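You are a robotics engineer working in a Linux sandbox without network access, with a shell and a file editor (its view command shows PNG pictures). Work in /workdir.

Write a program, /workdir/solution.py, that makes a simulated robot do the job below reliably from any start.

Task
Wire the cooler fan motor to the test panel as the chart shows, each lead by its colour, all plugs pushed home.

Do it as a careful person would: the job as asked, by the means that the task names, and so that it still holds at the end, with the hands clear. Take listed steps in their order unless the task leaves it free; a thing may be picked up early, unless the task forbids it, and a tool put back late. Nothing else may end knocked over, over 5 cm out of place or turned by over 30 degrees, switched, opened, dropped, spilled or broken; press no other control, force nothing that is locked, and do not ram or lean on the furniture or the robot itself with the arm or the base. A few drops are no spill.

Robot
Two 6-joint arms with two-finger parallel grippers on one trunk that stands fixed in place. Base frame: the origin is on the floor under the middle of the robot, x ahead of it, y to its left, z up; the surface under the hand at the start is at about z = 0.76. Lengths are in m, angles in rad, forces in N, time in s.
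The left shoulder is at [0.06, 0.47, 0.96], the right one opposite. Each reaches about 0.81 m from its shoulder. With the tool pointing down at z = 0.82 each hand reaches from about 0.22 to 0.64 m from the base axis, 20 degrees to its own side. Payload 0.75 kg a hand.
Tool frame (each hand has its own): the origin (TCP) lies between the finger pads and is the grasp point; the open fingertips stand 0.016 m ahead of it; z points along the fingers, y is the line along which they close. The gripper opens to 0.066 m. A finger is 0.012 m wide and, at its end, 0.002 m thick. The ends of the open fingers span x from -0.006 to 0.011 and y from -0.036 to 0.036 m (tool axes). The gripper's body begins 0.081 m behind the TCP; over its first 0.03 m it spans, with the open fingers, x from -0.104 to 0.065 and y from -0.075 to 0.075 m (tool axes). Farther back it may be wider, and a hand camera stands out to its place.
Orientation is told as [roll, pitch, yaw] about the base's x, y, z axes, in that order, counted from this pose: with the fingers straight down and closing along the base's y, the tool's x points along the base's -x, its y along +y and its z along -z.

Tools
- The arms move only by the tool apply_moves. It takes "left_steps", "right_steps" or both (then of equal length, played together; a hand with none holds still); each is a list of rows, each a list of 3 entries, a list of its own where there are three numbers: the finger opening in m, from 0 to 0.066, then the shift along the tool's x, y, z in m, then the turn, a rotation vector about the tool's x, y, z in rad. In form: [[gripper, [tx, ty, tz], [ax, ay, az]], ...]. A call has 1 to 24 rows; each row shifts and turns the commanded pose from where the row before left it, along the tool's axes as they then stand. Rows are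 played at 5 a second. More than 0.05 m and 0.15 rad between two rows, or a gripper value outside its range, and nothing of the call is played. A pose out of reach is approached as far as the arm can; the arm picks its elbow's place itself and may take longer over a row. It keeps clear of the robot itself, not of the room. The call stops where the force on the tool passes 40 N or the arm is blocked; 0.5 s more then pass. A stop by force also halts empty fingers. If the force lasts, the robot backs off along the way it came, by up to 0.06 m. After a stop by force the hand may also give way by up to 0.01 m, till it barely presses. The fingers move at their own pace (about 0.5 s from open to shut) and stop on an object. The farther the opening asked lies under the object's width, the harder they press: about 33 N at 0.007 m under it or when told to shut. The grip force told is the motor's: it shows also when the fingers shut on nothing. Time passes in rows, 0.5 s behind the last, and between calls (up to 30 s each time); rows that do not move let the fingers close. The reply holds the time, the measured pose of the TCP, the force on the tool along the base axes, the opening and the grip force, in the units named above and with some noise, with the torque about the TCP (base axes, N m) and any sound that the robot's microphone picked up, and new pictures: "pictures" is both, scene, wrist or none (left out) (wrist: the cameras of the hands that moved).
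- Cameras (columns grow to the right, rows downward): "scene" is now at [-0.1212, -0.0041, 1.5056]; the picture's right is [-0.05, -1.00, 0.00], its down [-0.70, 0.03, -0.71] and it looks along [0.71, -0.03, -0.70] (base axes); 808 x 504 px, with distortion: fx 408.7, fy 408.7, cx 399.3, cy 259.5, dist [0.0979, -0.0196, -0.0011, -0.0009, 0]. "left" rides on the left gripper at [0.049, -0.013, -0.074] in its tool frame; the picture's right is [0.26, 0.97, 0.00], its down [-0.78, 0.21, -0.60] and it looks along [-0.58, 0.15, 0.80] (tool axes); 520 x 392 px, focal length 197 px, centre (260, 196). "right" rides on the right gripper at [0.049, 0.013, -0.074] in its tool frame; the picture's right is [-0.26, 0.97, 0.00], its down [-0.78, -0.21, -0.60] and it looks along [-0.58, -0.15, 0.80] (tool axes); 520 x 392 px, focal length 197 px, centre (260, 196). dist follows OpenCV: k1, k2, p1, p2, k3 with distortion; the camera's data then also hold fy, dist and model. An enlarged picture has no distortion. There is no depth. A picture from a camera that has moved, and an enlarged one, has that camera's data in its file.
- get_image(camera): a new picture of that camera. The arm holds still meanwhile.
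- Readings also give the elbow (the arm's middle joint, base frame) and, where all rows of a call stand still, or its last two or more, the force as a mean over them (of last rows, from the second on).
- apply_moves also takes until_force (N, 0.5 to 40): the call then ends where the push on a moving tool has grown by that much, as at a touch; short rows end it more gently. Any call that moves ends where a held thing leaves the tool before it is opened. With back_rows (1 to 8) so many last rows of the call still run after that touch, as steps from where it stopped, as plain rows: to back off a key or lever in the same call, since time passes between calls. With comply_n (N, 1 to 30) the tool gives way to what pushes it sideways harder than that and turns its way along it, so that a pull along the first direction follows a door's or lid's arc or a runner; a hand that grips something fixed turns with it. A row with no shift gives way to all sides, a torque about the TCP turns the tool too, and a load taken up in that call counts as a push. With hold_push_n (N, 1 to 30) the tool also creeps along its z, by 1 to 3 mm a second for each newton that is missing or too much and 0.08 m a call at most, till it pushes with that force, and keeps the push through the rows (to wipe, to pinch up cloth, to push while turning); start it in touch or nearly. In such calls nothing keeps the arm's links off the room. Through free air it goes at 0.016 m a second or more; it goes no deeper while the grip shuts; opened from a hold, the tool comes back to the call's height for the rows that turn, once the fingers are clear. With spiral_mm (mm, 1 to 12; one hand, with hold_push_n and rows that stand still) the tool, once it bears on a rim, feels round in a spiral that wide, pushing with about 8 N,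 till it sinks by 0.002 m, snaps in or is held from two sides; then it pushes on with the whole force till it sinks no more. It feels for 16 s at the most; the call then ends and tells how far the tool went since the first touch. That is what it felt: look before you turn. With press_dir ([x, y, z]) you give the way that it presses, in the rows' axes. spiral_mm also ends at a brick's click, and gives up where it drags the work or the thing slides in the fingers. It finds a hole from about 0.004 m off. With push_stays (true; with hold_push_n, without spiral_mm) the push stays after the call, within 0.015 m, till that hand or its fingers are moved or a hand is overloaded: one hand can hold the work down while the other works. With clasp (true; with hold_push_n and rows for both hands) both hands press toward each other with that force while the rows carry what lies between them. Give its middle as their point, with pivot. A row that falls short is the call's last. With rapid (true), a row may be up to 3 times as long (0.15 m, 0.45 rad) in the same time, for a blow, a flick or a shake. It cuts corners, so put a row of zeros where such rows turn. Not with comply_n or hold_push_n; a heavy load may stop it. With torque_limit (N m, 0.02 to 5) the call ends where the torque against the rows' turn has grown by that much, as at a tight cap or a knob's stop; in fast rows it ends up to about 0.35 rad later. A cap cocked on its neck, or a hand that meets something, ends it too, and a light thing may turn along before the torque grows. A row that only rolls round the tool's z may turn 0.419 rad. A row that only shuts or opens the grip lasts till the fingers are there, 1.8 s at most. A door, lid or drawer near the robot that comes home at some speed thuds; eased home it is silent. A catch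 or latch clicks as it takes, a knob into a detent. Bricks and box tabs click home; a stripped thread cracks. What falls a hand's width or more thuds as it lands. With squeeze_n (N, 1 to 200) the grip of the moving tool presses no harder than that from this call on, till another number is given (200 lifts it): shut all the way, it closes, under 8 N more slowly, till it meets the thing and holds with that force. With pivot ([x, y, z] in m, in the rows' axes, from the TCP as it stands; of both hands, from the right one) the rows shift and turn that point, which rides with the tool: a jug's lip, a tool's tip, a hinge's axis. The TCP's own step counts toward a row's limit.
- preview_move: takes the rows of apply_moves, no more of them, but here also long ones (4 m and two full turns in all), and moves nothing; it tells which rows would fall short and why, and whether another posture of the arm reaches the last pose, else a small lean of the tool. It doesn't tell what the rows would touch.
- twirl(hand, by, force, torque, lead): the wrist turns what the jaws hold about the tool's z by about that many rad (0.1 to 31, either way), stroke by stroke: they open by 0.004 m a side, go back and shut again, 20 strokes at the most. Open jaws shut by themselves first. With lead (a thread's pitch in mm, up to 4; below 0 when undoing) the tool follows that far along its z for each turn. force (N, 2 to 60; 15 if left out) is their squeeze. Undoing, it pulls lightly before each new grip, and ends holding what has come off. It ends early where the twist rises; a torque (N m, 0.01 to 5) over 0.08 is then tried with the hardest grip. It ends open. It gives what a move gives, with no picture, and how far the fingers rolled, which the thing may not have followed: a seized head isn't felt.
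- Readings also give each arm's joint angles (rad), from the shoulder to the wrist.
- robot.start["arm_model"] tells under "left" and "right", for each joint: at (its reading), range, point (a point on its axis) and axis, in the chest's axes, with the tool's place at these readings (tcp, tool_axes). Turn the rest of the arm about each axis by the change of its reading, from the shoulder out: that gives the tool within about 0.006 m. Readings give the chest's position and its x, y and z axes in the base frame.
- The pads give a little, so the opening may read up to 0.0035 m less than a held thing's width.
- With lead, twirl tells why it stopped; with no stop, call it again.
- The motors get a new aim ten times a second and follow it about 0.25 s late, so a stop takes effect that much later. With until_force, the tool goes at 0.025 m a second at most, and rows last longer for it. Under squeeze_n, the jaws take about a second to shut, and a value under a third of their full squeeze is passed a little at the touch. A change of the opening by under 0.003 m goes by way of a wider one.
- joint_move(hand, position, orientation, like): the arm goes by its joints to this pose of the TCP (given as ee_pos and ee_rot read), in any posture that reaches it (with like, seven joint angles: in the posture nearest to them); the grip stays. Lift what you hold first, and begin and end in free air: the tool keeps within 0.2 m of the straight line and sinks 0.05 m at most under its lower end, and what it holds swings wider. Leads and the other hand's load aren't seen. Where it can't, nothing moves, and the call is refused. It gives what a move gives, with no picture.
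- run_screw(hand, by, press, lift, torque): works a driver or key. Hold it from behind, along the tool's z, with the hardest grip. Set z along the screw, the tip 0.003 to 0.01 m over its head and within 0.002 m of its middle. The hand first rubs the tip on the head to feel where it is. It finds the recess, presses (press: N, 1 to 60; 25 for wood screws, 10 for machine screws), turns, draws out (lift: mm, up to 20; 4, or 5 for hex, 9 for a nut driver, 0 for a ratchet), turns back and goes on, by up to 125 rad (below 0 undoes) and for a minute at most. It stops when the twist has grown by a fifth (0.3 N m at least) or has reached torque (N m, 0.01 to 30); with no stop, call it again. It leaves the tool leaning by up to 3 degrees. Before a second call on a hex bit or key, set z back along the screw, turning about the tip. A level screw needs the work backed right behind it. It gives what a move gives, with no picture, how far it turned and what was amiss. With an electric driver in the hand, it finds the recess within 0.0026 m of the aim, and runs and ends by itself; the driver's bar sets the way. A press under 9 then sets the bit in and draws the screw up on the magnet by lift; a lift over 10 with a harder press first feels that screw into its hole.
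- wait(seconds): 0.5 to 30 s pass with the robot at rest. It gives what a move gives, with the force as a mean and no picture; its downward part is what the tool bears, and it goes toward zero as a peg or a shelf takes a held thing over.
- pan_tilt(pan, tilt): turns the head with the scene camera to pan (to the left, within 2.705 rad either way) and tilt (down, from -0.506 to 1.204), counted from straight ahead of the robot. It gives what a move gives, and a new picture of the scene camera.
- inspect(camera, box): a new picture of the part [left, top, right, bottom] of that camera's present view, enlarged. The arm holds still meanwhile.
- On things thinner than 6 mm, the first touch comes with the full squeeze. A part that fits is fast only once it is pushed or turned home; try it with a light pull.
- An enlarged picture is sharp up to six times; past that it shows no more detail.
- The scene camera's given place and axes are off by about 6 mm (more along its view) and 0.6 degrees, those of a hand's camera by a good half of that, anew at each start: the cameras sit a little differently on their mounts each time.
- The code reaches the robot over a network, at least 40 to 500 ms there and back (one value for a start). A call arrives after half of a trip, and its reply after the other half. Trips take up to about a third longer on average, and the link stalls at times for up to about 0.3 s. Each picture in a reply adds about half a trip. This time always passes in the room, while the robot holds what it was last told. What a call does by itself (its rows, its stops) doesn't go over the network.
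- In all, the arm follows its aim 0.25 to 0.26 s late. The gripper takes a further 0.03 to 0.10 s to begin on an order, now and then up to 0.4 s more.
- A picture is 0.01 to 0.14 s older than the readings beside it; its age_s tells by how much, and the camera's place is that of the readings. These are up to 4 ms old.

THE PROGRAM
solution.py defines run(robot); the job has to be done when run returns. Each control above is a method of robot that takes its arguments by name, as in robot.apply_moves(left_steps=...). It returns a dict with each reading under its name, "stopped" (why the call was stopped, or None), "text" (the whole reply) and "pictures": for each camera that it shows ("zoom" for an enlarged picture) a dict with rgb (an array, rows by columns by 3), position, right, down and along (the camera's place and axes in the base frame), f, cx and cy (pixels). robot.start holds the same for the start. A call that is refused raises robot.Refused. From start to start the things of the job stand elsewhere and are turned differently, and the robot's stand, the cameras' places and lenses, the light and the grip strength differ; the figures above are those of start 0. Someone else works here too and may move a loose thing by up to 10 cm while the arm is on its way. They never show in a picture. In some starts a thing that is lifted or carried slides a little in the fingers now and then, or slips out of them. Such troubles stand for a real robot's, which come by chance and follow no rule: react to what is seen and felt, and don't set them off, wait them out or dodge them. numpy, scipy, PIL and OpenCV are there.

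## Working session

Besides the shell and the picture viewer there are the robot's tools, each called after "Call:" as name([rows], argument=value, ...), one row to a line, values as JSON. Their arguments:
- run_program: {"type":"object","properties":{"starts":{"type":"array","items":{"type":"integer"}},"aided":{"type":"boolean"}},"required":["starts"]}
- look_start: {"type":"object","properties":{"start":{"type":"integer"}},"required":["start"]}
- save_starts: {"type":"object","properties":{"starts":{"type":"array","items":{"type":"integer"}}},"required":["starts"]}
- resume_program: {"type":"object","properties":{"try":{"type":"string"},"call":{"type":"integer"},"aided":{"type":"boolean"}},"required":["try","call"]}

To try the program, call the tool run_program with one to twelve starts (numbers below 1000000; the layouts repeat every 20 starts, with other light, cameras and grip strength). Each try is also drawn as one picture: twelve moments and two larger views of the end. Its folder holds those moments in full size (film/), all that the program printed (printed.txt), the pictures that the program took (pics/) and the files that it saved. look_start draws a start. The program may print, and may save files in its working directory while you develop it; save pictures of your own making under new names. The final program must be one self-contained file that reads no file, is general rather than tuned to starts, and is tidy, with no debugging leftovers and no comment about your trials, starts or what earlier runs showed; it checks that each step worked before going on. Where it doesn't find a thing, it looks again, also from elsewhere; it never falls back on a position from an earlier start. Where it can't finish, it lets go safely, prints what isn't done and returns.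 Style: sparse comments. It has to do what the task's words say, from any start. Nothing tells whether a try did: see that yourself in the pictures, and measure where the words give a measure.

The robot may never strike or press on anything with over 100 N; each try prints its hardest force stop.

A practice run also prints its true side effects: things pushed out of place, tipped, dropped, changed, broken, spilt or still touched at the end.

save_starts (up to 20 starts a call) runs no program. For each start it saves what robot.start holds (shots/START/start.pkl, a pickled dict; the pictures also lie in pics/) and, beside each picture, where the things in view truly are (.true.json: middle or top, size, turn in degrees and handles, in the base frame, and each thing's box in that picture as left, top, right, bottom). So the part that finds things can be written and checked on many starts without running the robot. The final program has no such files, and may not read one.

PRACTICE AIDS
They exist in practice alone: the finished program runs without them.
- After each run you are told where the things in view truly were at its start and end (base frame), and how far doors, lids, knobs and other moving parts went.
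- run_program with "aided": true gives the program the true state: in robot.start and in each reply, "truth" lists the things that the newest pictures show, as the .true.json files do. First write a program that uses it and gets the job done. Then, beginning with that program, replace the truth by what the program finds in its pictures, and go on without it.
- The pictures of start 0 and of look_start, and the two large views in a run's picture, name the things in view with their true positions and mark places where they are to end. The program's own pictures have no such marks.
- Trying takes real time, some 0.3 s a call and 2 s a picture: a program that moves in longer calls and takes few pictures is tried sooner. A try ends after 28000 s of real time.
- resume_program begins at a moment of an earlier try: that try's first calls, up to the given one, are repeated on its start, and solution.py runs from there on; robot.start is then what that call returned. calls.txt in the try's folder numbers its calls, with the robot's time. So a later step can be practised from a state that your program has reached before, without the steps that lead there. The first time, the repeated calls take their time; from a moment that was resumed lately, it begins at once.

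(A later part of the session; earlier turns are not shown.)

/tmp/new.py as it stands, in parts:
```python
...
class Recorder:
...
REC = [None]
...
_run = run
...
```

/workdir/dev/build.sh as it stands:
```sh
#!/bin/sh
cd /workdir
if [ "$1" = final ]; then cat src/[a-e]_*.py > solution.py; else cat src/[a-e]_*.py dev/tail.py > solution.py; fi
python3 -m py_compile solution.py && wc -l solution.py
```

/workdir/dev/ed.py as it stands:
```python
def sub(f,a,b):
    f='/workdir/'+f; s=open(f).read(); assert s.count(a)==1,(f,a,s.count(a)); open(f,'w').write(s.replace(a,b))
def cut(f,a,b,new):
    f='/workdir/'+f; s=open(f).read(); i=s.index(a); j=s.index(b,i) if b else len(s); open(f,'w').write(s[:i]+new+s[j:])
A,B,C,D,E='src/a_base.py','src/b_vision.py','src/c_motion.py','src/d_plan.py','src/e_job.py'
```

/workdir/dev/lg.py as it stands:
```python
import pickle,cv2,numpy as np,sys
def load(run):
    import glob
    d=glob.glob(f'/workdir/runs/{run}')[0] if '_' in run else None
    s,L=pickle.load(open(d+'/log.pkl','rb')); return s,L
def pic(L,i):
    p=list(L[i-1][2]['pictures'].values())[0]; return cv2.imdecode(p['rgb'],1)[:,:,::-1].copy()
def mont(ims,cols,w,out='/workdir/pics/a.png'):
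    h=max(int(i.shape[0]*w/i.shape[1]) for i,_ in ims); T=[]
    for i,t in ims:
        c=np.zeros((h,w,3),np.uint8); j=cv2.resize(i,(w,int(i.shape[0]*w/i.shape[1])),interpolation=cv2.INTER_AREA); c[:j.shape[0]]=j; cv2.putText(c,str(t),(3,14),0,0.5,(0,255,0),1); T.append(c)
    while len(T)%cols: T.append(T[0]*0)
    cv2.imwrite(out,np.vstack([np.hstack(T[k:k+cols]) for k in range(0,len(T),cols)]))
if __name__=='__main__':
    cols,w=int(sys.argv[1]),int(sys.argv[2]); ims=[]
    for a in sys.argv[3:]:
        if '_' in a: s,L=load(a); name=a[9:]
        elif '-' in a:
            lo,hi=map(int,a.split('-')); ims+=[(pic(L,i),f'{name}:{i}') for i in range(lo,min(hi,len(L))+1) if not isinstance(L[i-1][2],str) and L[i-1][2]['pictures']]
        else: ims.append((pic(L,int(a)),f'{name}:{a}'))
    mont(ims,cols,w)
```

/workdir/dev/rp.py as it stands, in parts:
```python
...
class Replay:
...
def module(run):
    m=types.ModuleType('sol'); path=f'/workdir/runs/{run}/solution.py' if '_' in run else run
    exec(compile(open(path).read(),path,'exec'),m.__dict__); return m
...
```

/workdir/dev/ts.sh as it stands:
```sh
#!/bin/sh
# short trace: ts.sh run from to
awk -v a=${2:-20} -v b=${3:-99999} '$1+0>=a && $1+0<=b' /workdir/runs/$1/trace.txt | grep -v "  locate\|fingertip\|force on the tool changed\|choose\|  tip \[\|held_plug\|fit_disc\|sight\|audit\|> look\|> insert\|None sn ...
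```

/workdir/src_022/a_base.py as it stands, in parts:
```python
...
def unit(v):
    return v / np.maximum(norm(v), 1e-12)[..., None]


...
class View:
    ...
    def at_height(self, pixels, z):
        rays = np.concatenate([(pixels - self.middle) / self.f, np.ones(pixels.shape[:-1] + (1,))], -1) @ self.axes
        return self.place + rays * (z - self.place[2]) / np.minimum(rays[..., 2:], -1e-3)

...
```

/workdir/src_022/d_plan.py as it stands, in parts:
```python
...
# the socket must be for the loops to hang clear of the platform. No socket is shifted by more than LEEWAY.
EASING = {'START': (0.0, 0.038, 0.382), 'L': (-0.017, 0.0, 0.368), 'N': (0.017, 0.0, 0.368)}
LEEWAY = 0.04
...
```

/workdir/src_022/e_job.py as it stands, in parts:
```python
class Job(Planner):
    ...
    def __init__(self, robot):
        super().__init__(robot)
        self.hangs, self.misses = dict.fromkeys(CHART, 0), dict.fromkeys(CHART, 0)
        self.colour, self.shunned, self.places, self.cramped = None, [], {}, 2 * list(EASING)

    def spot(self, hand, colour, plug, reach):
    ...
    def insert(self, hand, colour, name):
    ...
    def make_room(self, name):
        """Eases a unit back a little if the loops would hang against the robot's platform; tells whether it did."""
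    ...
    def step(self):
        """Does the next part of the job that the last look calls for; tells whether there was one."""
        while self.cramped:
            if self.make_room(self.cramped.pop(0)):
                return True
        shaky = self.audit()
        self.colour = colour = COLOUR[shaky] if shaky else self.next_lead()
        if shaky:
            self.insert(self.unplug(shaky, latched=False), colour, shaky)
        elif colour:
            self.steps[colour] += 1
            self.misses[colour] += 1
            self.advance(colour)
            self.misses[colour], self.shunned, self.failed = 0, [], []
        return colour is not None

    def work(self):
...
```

View /workdir/pics/a.png

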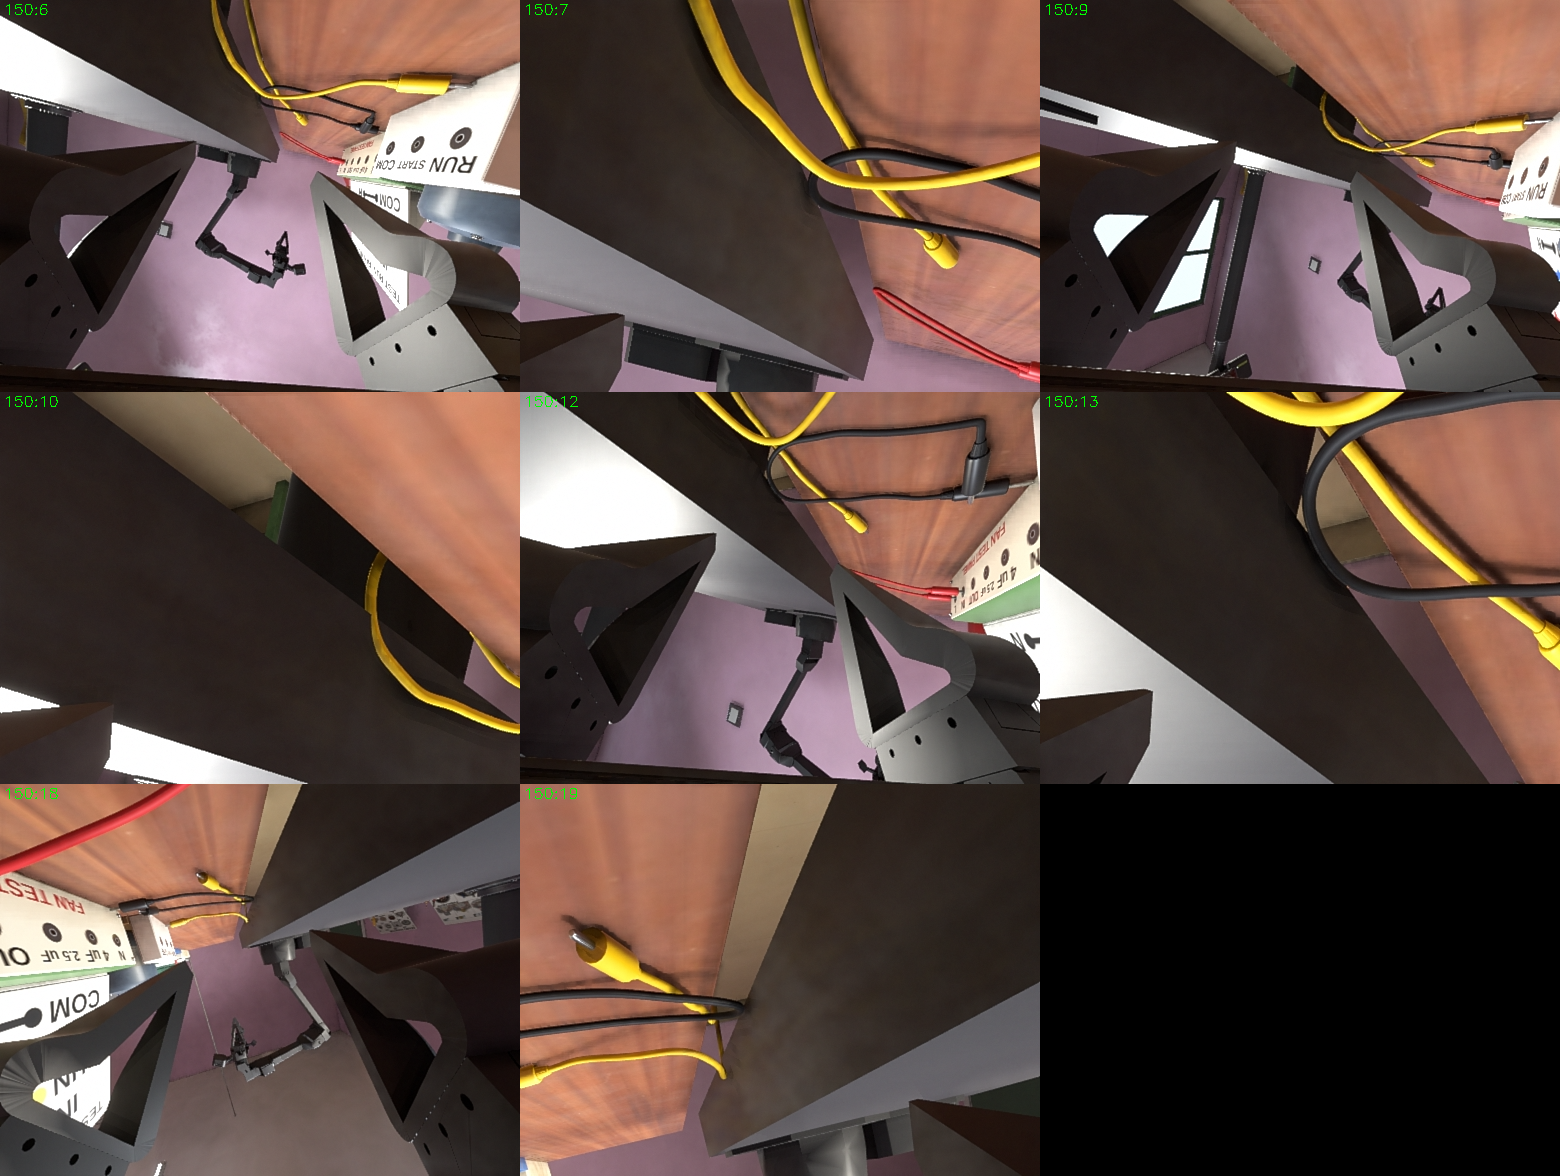

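```bash
cd /workdir; cat > /tmp/pl.py <<'E'
import sys; sys.path.insert(0,'dev')
from rp import *
m=module('023_start150'); R=Replay('023_start150'); m.REC[0]=rec=m.Recorder(R)
V={}
for nm in ('glance','zoom'):
    def wrap(f):
        def g(s,*a):
            v=f(s,*a); V[R.i]=v; return v
        return g
    setattr(m.Job,nm,wrap(getattr(m.Job,nm)))
try: m._run(rec)
except End: pass
E={'top':{7:[(0,183),(345,378)],10:[(0,296),(300,390)],13:[(0,180),(290,390)],19:[(190,372),(520,198)]},
   'bottom':{7:[(215,0),(352,338)],10:[(80,0),(430,280)],13:[(180,0),(450,390)],19:[(318,0),(182,325)]},
   'table':{7:[(290,0),(355,295)],10:[(195,0),(520,290)],13:[(262,0),(505,390)],19:[(240,0),(165,345)]}}
for k,d in E.items():
    A=[];b=[]
    for i,px in d.items():
        v=V[i]; rays=np.c_[(np.array(px)-v.middle)/v.f,[1,1]]@v.axes; n=m.unit(np.cross(*rays))
        A.append([n[0],n[2]]); b.append(n@(v.place-[0,0.1,0]))
        if k=='table': print(i,v.at_height(np.array(px,float),0.76).round(3).tolist())
    s=np.linalg.lstsq(A,b,rcond=None)[0]; print(k,s.round(3),(np.array(A)@s-b).round(4))
E
python3 /tmp/pl.py 2>&1 | tail -8
```

```text
right [0.17, 0.0, 0.78] 1 [array([ 0.236, -0.266,  0.85 ])] 18
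top [0.18  0.836] [ 0.003  -0.0009 -0.0007 -0.0014]
bottom [0.191 0.785] [ 0.0012 -0.0001  0.0022  0.0034]
7 [[0.195, 0.159, 0.76], [0.191, -0.278, 0.76]]
10 [[0.194, 0.301, 0.76], [0.191, 0.101, 0.76]]
13 [[0.194, 0.093, 0.76], [0.202, -0.178, 0.76]]
19 [[0.19, -0.103, 0.76], [0.187, 1.12, 0.76]]
table [0.193 0.762] [ 0.0019 -0.0003  0.001   0.0026]
```

```bash
cd /workdir; cat > dev/arch.py <<'E'
import sys,glob; sys.path.insert(0,'dev')
from lg import *
col=sys.argv[1]
for d in sorted(sum([glob.glob('runs/%s'%r) for r in sys.argv[2:]],[]),key=lambda d:(int(d[14:])%20,d)):
    st,L=load(d[5:])
    idx=[i for i,(n,k,r) in enumerate(L) if n=='inspect' and k.get('camera')=='scene']
    S={}
    for i in idx:
        if i+1 in idx and i+2 in idx:
            T={(t['name'],tuple(t['centre'])):t for n,k,r in L[i:i+3] for t in r.get('truth',[])}
            P=[c for (n,c),t in T.items() if n==col+' banana plug' and abs(c[2]-0.802)<0.002]
            t=[t for (n,c),t in T.items() if n==col+' test lead']
            if t and P:
                t=t[0]; f=np.mean(P,0)[0]+0.015
                s='top%3d apex%4d %s'%(1e3*t['top_z']-760,1e3*(2*t['centre'][0]-max(p[0] for p in P)+0.024),' '.join('(%d,%d,%d)' % tuple(1e3 * (np.array(c) - [0, np.max(P,0)[1], .76])) for c in sorted(t['corners'])[:2]))
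                if len(P)==1: S[1]=s
                else: S.setdefault(2,s); S[3]='top%3d'%(1e3*t['top_z']-760); F=f
    if 2 in S: print('%2d %3s f%d'%(int(d[14:])%20,d[14:],F*1e3),'| %-46s | %-48s | %s'%(S.get(1,''),S[2],S[3]))
E
python3 dev/arch.py yellow '019_*' '020_*' '021_*'
```

```text
 0  80 f438 | top 42 apex 190 (223,-93,-50) (223,-72,-54)    | top 42 apex 252 (357,-15,35) (377,-288,39)       | top 42
 1  81 f373 | top 43 apex 113 (140,-13,-91) (146,-66,-96)    | top 42 apex 120 (214,-40,10) (281,-255,25)       | top 42
 1 121 f369 | top 42 apex 116 (150,-50,-84) (156,-2,-81)     | top 42 apex 142 (241,-38,11) (274,-248,21)       | top 42
 2  82 f345 | top 42 apex  76 (109,-37,-69) (111,-87,-71)    | top 42 apex 105 (199,-39,12) (219,-258,23)       | top 42
 2 102 f347 | top 41 apex  74 (109,-82,-73) (110,-33,-72)    | top 42 apex 104 (200,-39,11) (220,-259,22)       | top 42
 2 122 f354 | top 83 apex 157 (182,22,18) (271,-194,6)       | top 78 apex 147 (208,-27,77) (274,-268,43)       | top 57
 3 103 f361 | top 42 apex 208 (213,8,21) (276,41,4)          | top 66 apex 145 (242,-254,44) (289,-272,42)      | top 42
 3 123 f366 | top 62 apex 164 (209,-36,11) (255,-260,6)      | top 70 apex 160 (195,-77,32) (270,-259,45)       | top 42
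 4 104 f501 | top 42 apex 232 (277,-39,-44) (288,10,-38)     | top 42 apex 275 (370,-41,19) (390,-256,28)       | top 42
 5 105 f448 | top 73 apex 221 (245,7,19) (350,-194,6)        | top 43 apex 229 (315,-46,25) (324,-265,24)       | top 42
 6 106 f404 | top 54 apex 205 (236,15,5) (324,-201,6)        | top 62 apex 199 (257,-44,58) (319,-273,43)       | top 60
 7  87 f437 | top 42 apex 179 (231,-47,-49) (242,-14,-45)    | top 42 apex 280 (365,-326,39) (376,-4,36)        | top 42
 8  88 f470 | top 61 apex 262 (295,9,7) (383,-209,6)         | top 55 apex 269 (328,-46,50) (396,-302,44)       | top 51
 8 108 f470 | top 55 apex 259 (278,-13,32) (283,31,7)        | top 47 apex 257 (333,-47,43) (392,-298,45)       | top 50
 9 109 f367 | top 42 apex  87 (116,-12,-30) (125,14,-30)     | top 42 apex 176 (264,-309,35) (285,0,36)         | top 42
 9 129 f375 | top 42 apex  79 (125,18,-18) (146,53,-15)      | top 42 apex 154 (270,-284,28) (274,-25,26)       | top 42
10 110 f369 | top 83 apex 160 (192,35,7) (257,-190,6)        | top 49 apex 152 (202,-10,49) (270,-292,44)       | top 45
10 130 f373 | top 57 apex 172 (219,45,5) (273,-182,6)        | top 60 apex 170 (235,-30,58) (282,-279,43)       | top 56
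11  91 f398 | top 41 apex 129 (169,-25,-68) (178,13,-65)     | top 41 apex 202 (306,-16,35) (339,-1,41)         | top 42
11 131 f397 | top 41 apex 179 (182,-86,13) (188,-44,13)      | top 42 apex 208 (306,-16,34) (338,-1,42)         | top 42
12  92 f447 | top 78 apex 288 (301,-2,77) (380,-251,6)       | top 48 apex 269 (294,-12,47) (383,-286,42)       | top 46
13 113 f363 | top 41 apex  78 (119,-107,-55) (121,-55,-50)   | top 42 apex 120 (220,-44,19) (241,-275,28)       | top 42
13 133 f362 | top 86 apex 160 (186,-14,19) (275,-230,6)      | top 44 apex 140 (223,-47,44) (247,-258,37)       | top 42
14 114 f359 | top 59 apex 161 (184,34,19) (267,-174,6)       | top 58 apex 166 (185,-35,54) (272,-282,42)       | top 72
14 134 f360 | top 72 apex 138 (177,49,41) (181,54,27)        | top 51 apex 139 (174,-112,8) (250,-258,34)       | top 46
15 115 f387 | top 63 apex 192 (229,-7,9) (302,-233,6)        | top 43 apex 176 (260,-44,22) (272,-259,30)       | top 42
16 116 f375 | top 79 apex 147 (182,54,36) (204,66,15)        | top 73 apex 146 (204,-30,72) (266,-286,41)       | top 58
16 136 f372 | top 55 apex 157 (193,5,27) (203,55,6)          | top 59 apex 159 (233,-32,56) (277,-271,44)       | top 56
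17  97 f416 | top 60 apex 216 (243,-2,7) (336,-219,6)        | top 56 apex 215 (275,-44,50) (346,-303,44)       | top 53
18  98 f393 | top 51 apex 198 (232,26,4) (311,-193,6)        | top 43 apex 180 (250,-50,28) (275,-242,29)       | top 42
19  99 f385 | top 43 apex 114 (164,-27,-69) (174,18,-54)     | top 42 apex 162 (202,-106,-26) (250,-231,10)     | top 42
```

```bash
cd /workdir; for s in 143 151; do echo == $s; dev/ts.sh 022_start$s 20 700 | grep -v "td ->\|next_lead\|regrip\|make_room" | cut -c1-100; done; grep "> look" runs/022_start150/trace.txt | awk '{print $1+1}' | tr '\n' ' '
```

```text
== 143
 102 > pick (yellow, 1.7 left t16 s0 [288.1 245.3 765.8],[0.05 -1. 0.01],1.00) RUN))
 110 > hang (left, yellow, RUN, 0)
 140 push (left, RUN, [-0. 0.0003]) -> home
 146 > pick (yellow, 0.6 right t26 s0 [272.6 -38.6 765.8],[-0.01 -1. -0. ],1.00) OUT))
 189 push (right, OUT, [-0. 0.0003]) -> home
 195 > pick (blue, 0.9 left t21 s0 [366.8 321.9 765.8],[0.06 -1. 0.01],1.00) START))
 203 > hang (left, blue, START, 0)
 239 push (left, START, [-0. 0.0003]) -> home
 245 > pick (blue, 1.4 left t26 s12 [314.5 26.6 765.8],[0.35 -0.94 -0. ],1.00) 2.5 uF))
 285 push (left, 2.5 uF, [-0. 0.0003]) -> home
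 291 > pick (black, 3.0 right t26 s0 [417.7 -268.6 765.9],[0.39 0.92 0. ],0.94) N))
 300 > hang (right, black, N, 0)
 344 push (right, N, [-0. -0.0003]) -> home
 350 > pick (black, 3.3 left t21 s0 [292.6 153.7 765.8],[0.84 0.55 -0. ],0.96) COM))
 354 STRAYS 15 blocking 0 t>=14 h 22-38
 385 push (left, COM, [-0. -0.0003]) -> home
 391 > pick (red, 4.3 right t26 s24 [277.3 -264.1 765.8],[0.62 0.78 -0. ],0.98) IN))
 426 push (right, IN, [-0. 0.0003]) -> home
 432 > search (red)
 435 > unplug (IN)
 449 ! None pop 
 450 pull (right, IN) -> True
 452 > hang (right, red, IN, 0)
 482 push (right, IN, [-0. 0.0003]) -> home
 488 > unplug (IN)
 502 ! None pop 
 503 pull (right, IN) -> True
 505 > hang (right, red, IN, 0.0300)
 536 push (right, IN, [-0. 0.0003]) -> home
 542 > pick (red, 0.5 right t26 s12 [344.4 -247.4 765.8],[0.89 -0.46 -0.01],1.00) L))
 574 push (right, L, [-0. 0.0003]) -> home
 580 UNITS 
== 151
 23 > pick (yellow, 1.6 left t16 s0 [281.1 148.3 765.8],[-0.01 -1. 0. ],0.95) RUN))
 31 > hang (left, yellow, RUN, 0)
 63 push (left, RUN, [-0. 0.0003]) -> home
 69 > pick (yellow, 0.5 right t26 s0 [306.1 -12.7 765.8],[0.65 -0.76 -0. ],1.00) OUT))
 102 push (right, OUT, [-0. 0.0003]) -> home
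 108 > pick (blue, 0.9 left t21 s0 [434.2 298. 765.8],[-0.36 -0.93 0. ],1.00) START))
 116 > hang (left, blue, START, 0)
 156 push (left, START, [-0. 0.0003]) -> home
 162 > unplug (START)
 176 ! None pop 
 177 pull (left, START) -> True
 179 > hang (left, blue, START, 0.0300)
 190 > lay (left, blue)
 201 > pick (blue, 0.2 left t26 s0 [358.1 6.8 765.8],[0.92 -0.39 -0. ],1.00) START))
 238 push (left, START, [-0. 0.0003]) -> home
 244 > pick (blue, 0.3 right t26 s0 [380.6 -61.7 765.8],[0.93 -0.38 -0. ],1.00) 2.5 uF))
 282 push (right, 2.5 uF, [-0. 0.0003]) -> home
 288 > pick (black, 1.1 right t31 s0 [536.7 -323.2 765.9],[-0.49 0.87 0. ],0.98) N))
 297 > hang (right, black, N, 0)
 330 push (right, N, [-0. -0.0003]) -> home
 336 > pick (black, 3.4 left t26 s0 [305.5 80.1 765.9],[0.65 0.76 0. ],0.87) COM))
 340 STRAYS 11 blocking 0 t>=14 h 40-44
 383 push (left, COM, [-0. -0.0003]) -> home
 389 > pick (red, 1.0 right t26 s0 [289. -318.6 765.8],[-0.36 0.93 0. ],1.00) IN))
 424 push (right, IN, [-0. 0.0003]) -> home
 430 > pick (red, 2.3 right t26 s24 [387.8 -251.7 765.8],[0.97 -0.26 -0. ],0.99) L))
 462 push (right, L, [-0. 0.0003]) -> home
 468 UNITS 
1 21 52 75 103 127 170 210 256 299 344 388 429 467 
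```

```bash
cd /workdir; python3 - <<'E'
import sys; sys.path.insert(0,'dev')
from lg import *
st,L=load('022_start150')
idx=[i+1 for i,(n,k,r) in enumerate(L) if n=='inspect' and k.get('camera')=='scene']
J=[i for i in idx if i+1 in idx and i+2 in idx]
print(J)
mont([(pic(L,i),i) for i in J[-8:-2]],3,520)
E
```

```text
[4, 21, 53, 76, 104, 128, 171, 211, 257, 300, 345, 389, 430, 468]
```

View /workdir/pics/a.png

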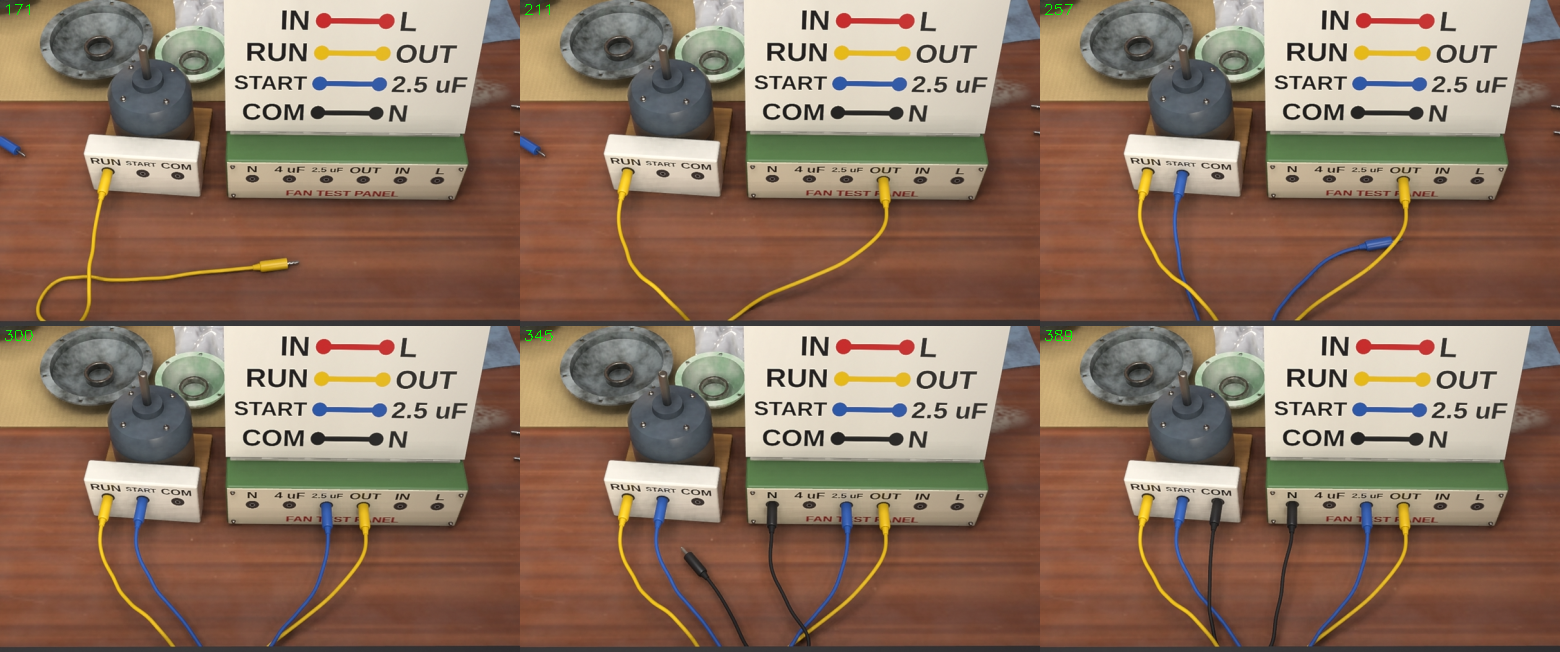

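```bash
cd /workdir; grep -n "def make_room" -A48 src_020/e_job.py | cut -c1-170; grep -n "def step" -A22 src_020/e_job.py; grep -n "EASING\|LEEWAY\|ROOMY" src_020/d_plan.py; for s in 102 109 110 114 116; do echo == $s; grep -A30 "> make_room" runs/020_start$s/trace.txt | grep "make_room\|stopped\|pop\|UNITS" | cut -c1-110; done
```

```text
296:    def make_room(self, owner):
297-        """Eases a unit back a little if its leads' loops reach the robot's platform."""
298-        name, beside, opening, roomy, most = EASING[owner]
299-        frame, start = level_frame(self.world.frame(name)[1]), self.world.socket(name)
300-        along, aside, _ = frame @ (start - self.places[name])
301-        wanted = min(roomy - min(self.world.socket(other)[0] for other in ROWS[owner][0]), most,
302-                     np.sqrt(max(most ** 2 - aside ** 2, 0)) - along)
303-        if wanted < 0.008:
304-            return
305-        tilt, roll = mesh(np.radians([25, 32, 39, 46]), np.radians([-20, -10, 0, 10, 20]))
306-        rot = stance(bearing(frame[0]) + 0 * tilt, tilt, roll)
307-        p = start + [0, beside, 0.014] @ frame - rot @ [-0.006, 0, 0.016]
308-        ways = []
309-        for hand in HANDS:
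310-            low, high = self.solve(hand, p, rot), self.solve(hand, p + [-0.025, 0, 0.05] @ frame, rot)
311-            cost = (self.strain(hand, low, opening, close=True) + self.strain(hand, high, opening) + 12 * roll ** 2
312-                    + 1000 * self.softness(hand, low, frame[0]))
313-            ways.append((cost.min(), hand, cost.argmin(), high))
314-        cost, hand, i, high = min(ways)
315-        if not np.isfinite(cost):
316-            return
317-        self.travel(hand, high[i], opening=opening, berth=0.02)
318-        self.line(hand, p[i] - 0.012 * frame[0], rot[i], pace=0.4)
319-        slack, tip, free = self.lag[hand], frame @ (self.tool(hand)[0] - p[i]), 1.0
320-        for _ in range(50):
321-            astray = tip[1:] - np.clip(tip[1:], -0.003, 0.003) * (tip[0] > -0.003)
322-            force = self.nudge(hand, name, 0.0005 + 0.0025 * free, astray, 2 * (1 - free))
323-            before, tip = tip, frame @ (self.tool(hand)[0] - p[i])
324-            free = ramp(tip[0] - before[0], 0.0003, 0.002)
325-            if tip[0] > wanted - 0.003 or max(force, norm(self.state[hand + '_force'])) > 31 or norm(tip[1:]) > 0.011:
326-                break
327-        self.relax(hand, slack)
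328-        self.world.loosen(owner, [0.02, 0.005, 0.1])
329-        self.world.update(lambda x: self.world.socket(name, x), start + max(tip[0], 0) * frame[0], 0.004)
330-        self.line(hand, self.tool(hand)[0] + [-0.02, 0, 0.05] @ frame)
331-
332-    def audit(self):
333-        """Strikes off plugs that have left their sockets; after a stray pop, gives the one that stands out most."""
334-        gone = {name for view in self.views for name in self.world.match(view, dark_discs(view), sorted(self.seated))
335-                if self.socketed(view, name).score < 0.5}
336-        self.seated -= gone
337-        popped, self.heard = 'pop' in self.heard, []
338-        if gone or not popped or not self.seated:
339-            return None
340-
341-        def depth(name):
342-            plug = max((self.socketed(view, name) for view in self.views), key=lambda plug: plug.score)
343-            return (plug.centre - self.world.socket(name)) @ plug.axis if plug.score > 0.4 else 0
344-        return min(self.seated, key=depth)
394:    def step(self):
395-        """Does the next part of the job that the last look calls for; tells whether there was one."""
396-        shaky = self.audit()
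397-        self.colour = colour = COLOUR[shaky] if shaky else self.next_lead()
398-        if shaky:
399-            self.insert(self.unplug(shaky, latched=False), colour, shaky)
400-        elif colour:
401-            self.steps[colour] += 1
402-            self.misses[colour] += 1
403-            self.advance(colour)
404-            self.misses[colour], self.shunned, self.failed = 0, [], []
405-        elif self.cramped:
406-            self.make_room(self.cramped.pop())
407-        else:
408-            return False
409-        return True
410-
411-    def work(self):
412-        untried = list(HANDS)
413-        for _ in range(50):
414-            try:
415-                self.look()
416-                if untried:
12:EASING = {'motor': ('START', 0.0, 0.038, 0.38, 0.039), 'panel': ('L', -0.017, 0.0, 0.368, 0.043)}
== 102
 391 > make_room (motor)
 422   UNITS coo(410,147|-87)
 422 > make_room (panel)
 452   UNITS coo(410,147|-87)
== 109
 657 > make_room (motor)
 687   UNITS fan(390,-148|-85)
 687 > make_room (panel)
 711   ! stopped in row 2 (right hand): the force on the tool passed its limit at 40 N (the readings are from 
 717   UNITS fan(404,-148|-76)
== 110
 395 > make_room (motor)
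 426   UNITS 
 426 > make_room (panel)
 454   UNITS 
== 114
 388 > make_room (motor)
 420   UNITS coo(426,138|-87)
 420 > make_room (panel)
 445   UNITS coo(426,138|-87)
== 116
 366 > make_room (motor)
 398   UNITS fan(407,-161|-86)
 398 > make_room (panel)
 426   UNITS fan(419,-160|-77)
```

```bash
cd /workdir; cat > /tmp/e3.py <<'E'
from ed import *
sub(E,"""        self.colour, self.shunned, self.places, self.cramped = None, [], {}, 2 * list(EASING)
""","""        self.colour, self.shunned, self.places = None, [], {}
        self.early, self.late = ['L', 'N', 'L', 'N'], ['START', 'START']
""")
sub(E,"""    def step(self):
        \"\"\"Does the next part of the job that the last look calls for; tells whether there was one.\"\"\"
        while self.cramped:
            if self.make_room(self.cramped.pop(0)):
                return True
""","""    def ease(self, names):
        while names:
            if self.make_room(names.pop(0)):
                return True
        return False

    def step(self):
        \"\"\"Does the next part of the job that the last look calls for; tells whether there was one.
        The motor is eased back last, which draws the finished loops off the platform.\"\"\"
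        if self.ease(self.early):
            return True
""")
sub(E,"        return colour is not None\n","        return colour is not None or self.ease(self.late)\n")
sub(D,"'START': (0.0, 0.038, 0.382)","'START': (0.0, 0.038, 0.395)")
E
PYTHONPATH=dev python3 /tmp/e3.py; dev/build.sh; sed -n 30,50p dev/fk.py; python3 - <<'E'
import glob,json,numpy as np
for n in range(20):
    T={}
    for f in glob.glob(f'shots/{n}/pics/*true.json'):
        for t in json.load(open(f))['things']: T[t['name']]=t
    o=[]
    for nm,dep in(('cooler fan motor',0.065),('fan test panel',0.0625)):
        t=T.get(nm); o.append(round(t['centre'][0]-dep*np.cos(np.radians(t['yaw']+90)),3) if t else None)
    print(n,*map(str,o),end=' | ')
E
```

```text
1871 solution.py
    J.places={u:J.world.socket(u) for u in OWNER}
    for u in 2*list(EASING):
        x0=J.world.socket(u).copy()
        try: did=J.make_room(u)
        except Setback as e: print(e)
        if F.path: print(n,u,'%.3f'%x0[0],F.path[-1][0],'moved %.3f'%norm(J.world.socket(u)-x0),'tilt %d'%np.degrees(np.arccos(-J.tool(F.path[-1][0])[1][2,2])),stats(J,F))
        elif x0[0]<EASING[u][2]-0.008: print(n,u,'%.3f'%x0[0],'NOT MOVED')
        for h in HANDS: J.park(h)
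        F.path=[]
    for c in CHART:
        O=[]; plan=J.choose(c,PL[c],PL[c])
        if plan is None: print(n,c,'NO PLAN'); continue
        h=plan.hand; p,rot=grasp_pose(plan.plug.centre,bearing(plan.plug.axis)+plan.skew,plan.tilt)
        J.travel(h,J.solve(h,p+HOVER*UP,rot),opening=JAW)
        F.q[h]=J.solve(h,p+0.045*UP,rot); J.state=F.reply(); J.held[h]=usual_hold(plan.tilt); J.opening[h]=0; F.w[h]=0.0101; J.state=F.reply()
        try:
            if plan.socket: J.hang(h,c,plan.socket,0); roll,q=J.approach(h,plan.socket); J.travel(h,q,pace=0.7,berth=0.02)
        except Setback as e: O.append(str(e))
        J.held[h]=None; J.park(h)
        print(n,c[:3],h[0],'%.1f'%plan.cost,plan.socket,' '.join(O),stats(J,F),flush=True)
        J.seated|=set(CHART[c])
0 0.43 0.453 | 1 0.32 0.384 | 2 0.311 0.328 | 3 0.363 0.328 | 4 0.504 0.492 | 5 0.447 0.443 | 6 0.4 0.401 | 7 0.438 0.423 | 8 0.46 0.472 | 9 0.342 0.328 | 10 0.336 0.345 | 11 0.377 0.416 | 12 0.443 0.451 | 13 0.335 0.344 | 14 0.324 0.344 | 15 0.393 0.375 | 16 0.335 0.345 | 17 0.402 0.421 | 18 0.393 0.392 | 19 0.394 0.376 | 
```

```bash
cd /workdir; awk '$1+0>=426 && $1+0<=434 || $1+0>=486 && $1+0<=488' runs/022_start143/trace.txt | grep "loose_plugs\|choose" | cut -c1-230; awk '$1+0>=160 && $1+0<=190' runs/022_start151/trace.txt | grep "loose_plugs\|choose\|held_plug\|SETB" | cut -c1-230; python3 dev/lg.py 3 520 022_start143 430 486 022_start151 160 179 190 199
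```

```text
 432   loose_plugs (red, (view, view, view)) -> ()
 434   loose_plugs (red, (view)) -> (Plug([323.5 -51.6 765.8],[ 1.    0.06 -0.  ],0.96))
 488   loose_plugs (red, (view, view, view)) -> (Plug([ 421.  -208.6  765.8],[ 0.97 -0.23 -0.  ],1.00))
 488   choose (red, (Plug([ 421.  -208.6  765.8],[ 0.97 -0.23 -0.  ],1.00)), (Plug([ 421.  -208.6  765.8],[ 0.97 -0.23 -0.  ],1.00))) -> None
 162   loose_plugs (blue, (view, view, view)) -> (Plug([ 413.7 -128.6  765.8],[ 0.35 -0.94 -0.  ],1.00))
 162   choose (blue, (Plug([ 413.7 -128.6  765.8],[ 0.35 -0.94 -0.  ],1.00)), (Plug([ 413.7 -128.6  765.8],[ 0.35 -0.94 -0.  ],1.00))) -> None
 179   held_plug (view, blue, Plug([ 1.   0.  14.3],[-0.9   0.    0.43],0.00)) -> Plug([ 0.   0.4 14.2],[-0.92  0.01  0.39],0.75)
 190   held_plug (view, blue, Plug([ 0.   0.4 14.2],[-0.92  0.01  0.39],0.75)) -> Plug([-3.9  0.9 15.7],[-0.99  0.03 -0.14],0.89)
 190   insert SETBACK the blue plug sits badly in the fingers
```

```bash
cd /workdir && ls && cat dev/build.sh && wc -l src/* solution.py
```

```text
__pycache__
dev
pics
runs
shots
solution.py
src
src_014
src_015
src_016
src_018
src_019
src_020
src_021
src_022
start0
tools_view.py
tools_view2.py
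#!/bin/sh
cd /workdir
if [ "$1" = final ]; then cat src/[a-e]_*.py > solution.py; else cat src/[a-e]_*.py dev/tail.py > solution.py; fi
python3 -m py_compile solution.py && wc -l solution.py
   360 src/a_base.py
   339 src/b_vision.py
   286 src/c_motion.py
   338 src/d_plan.py
   455 src/e_job.py
  1871 solution.py
  3649 total
```

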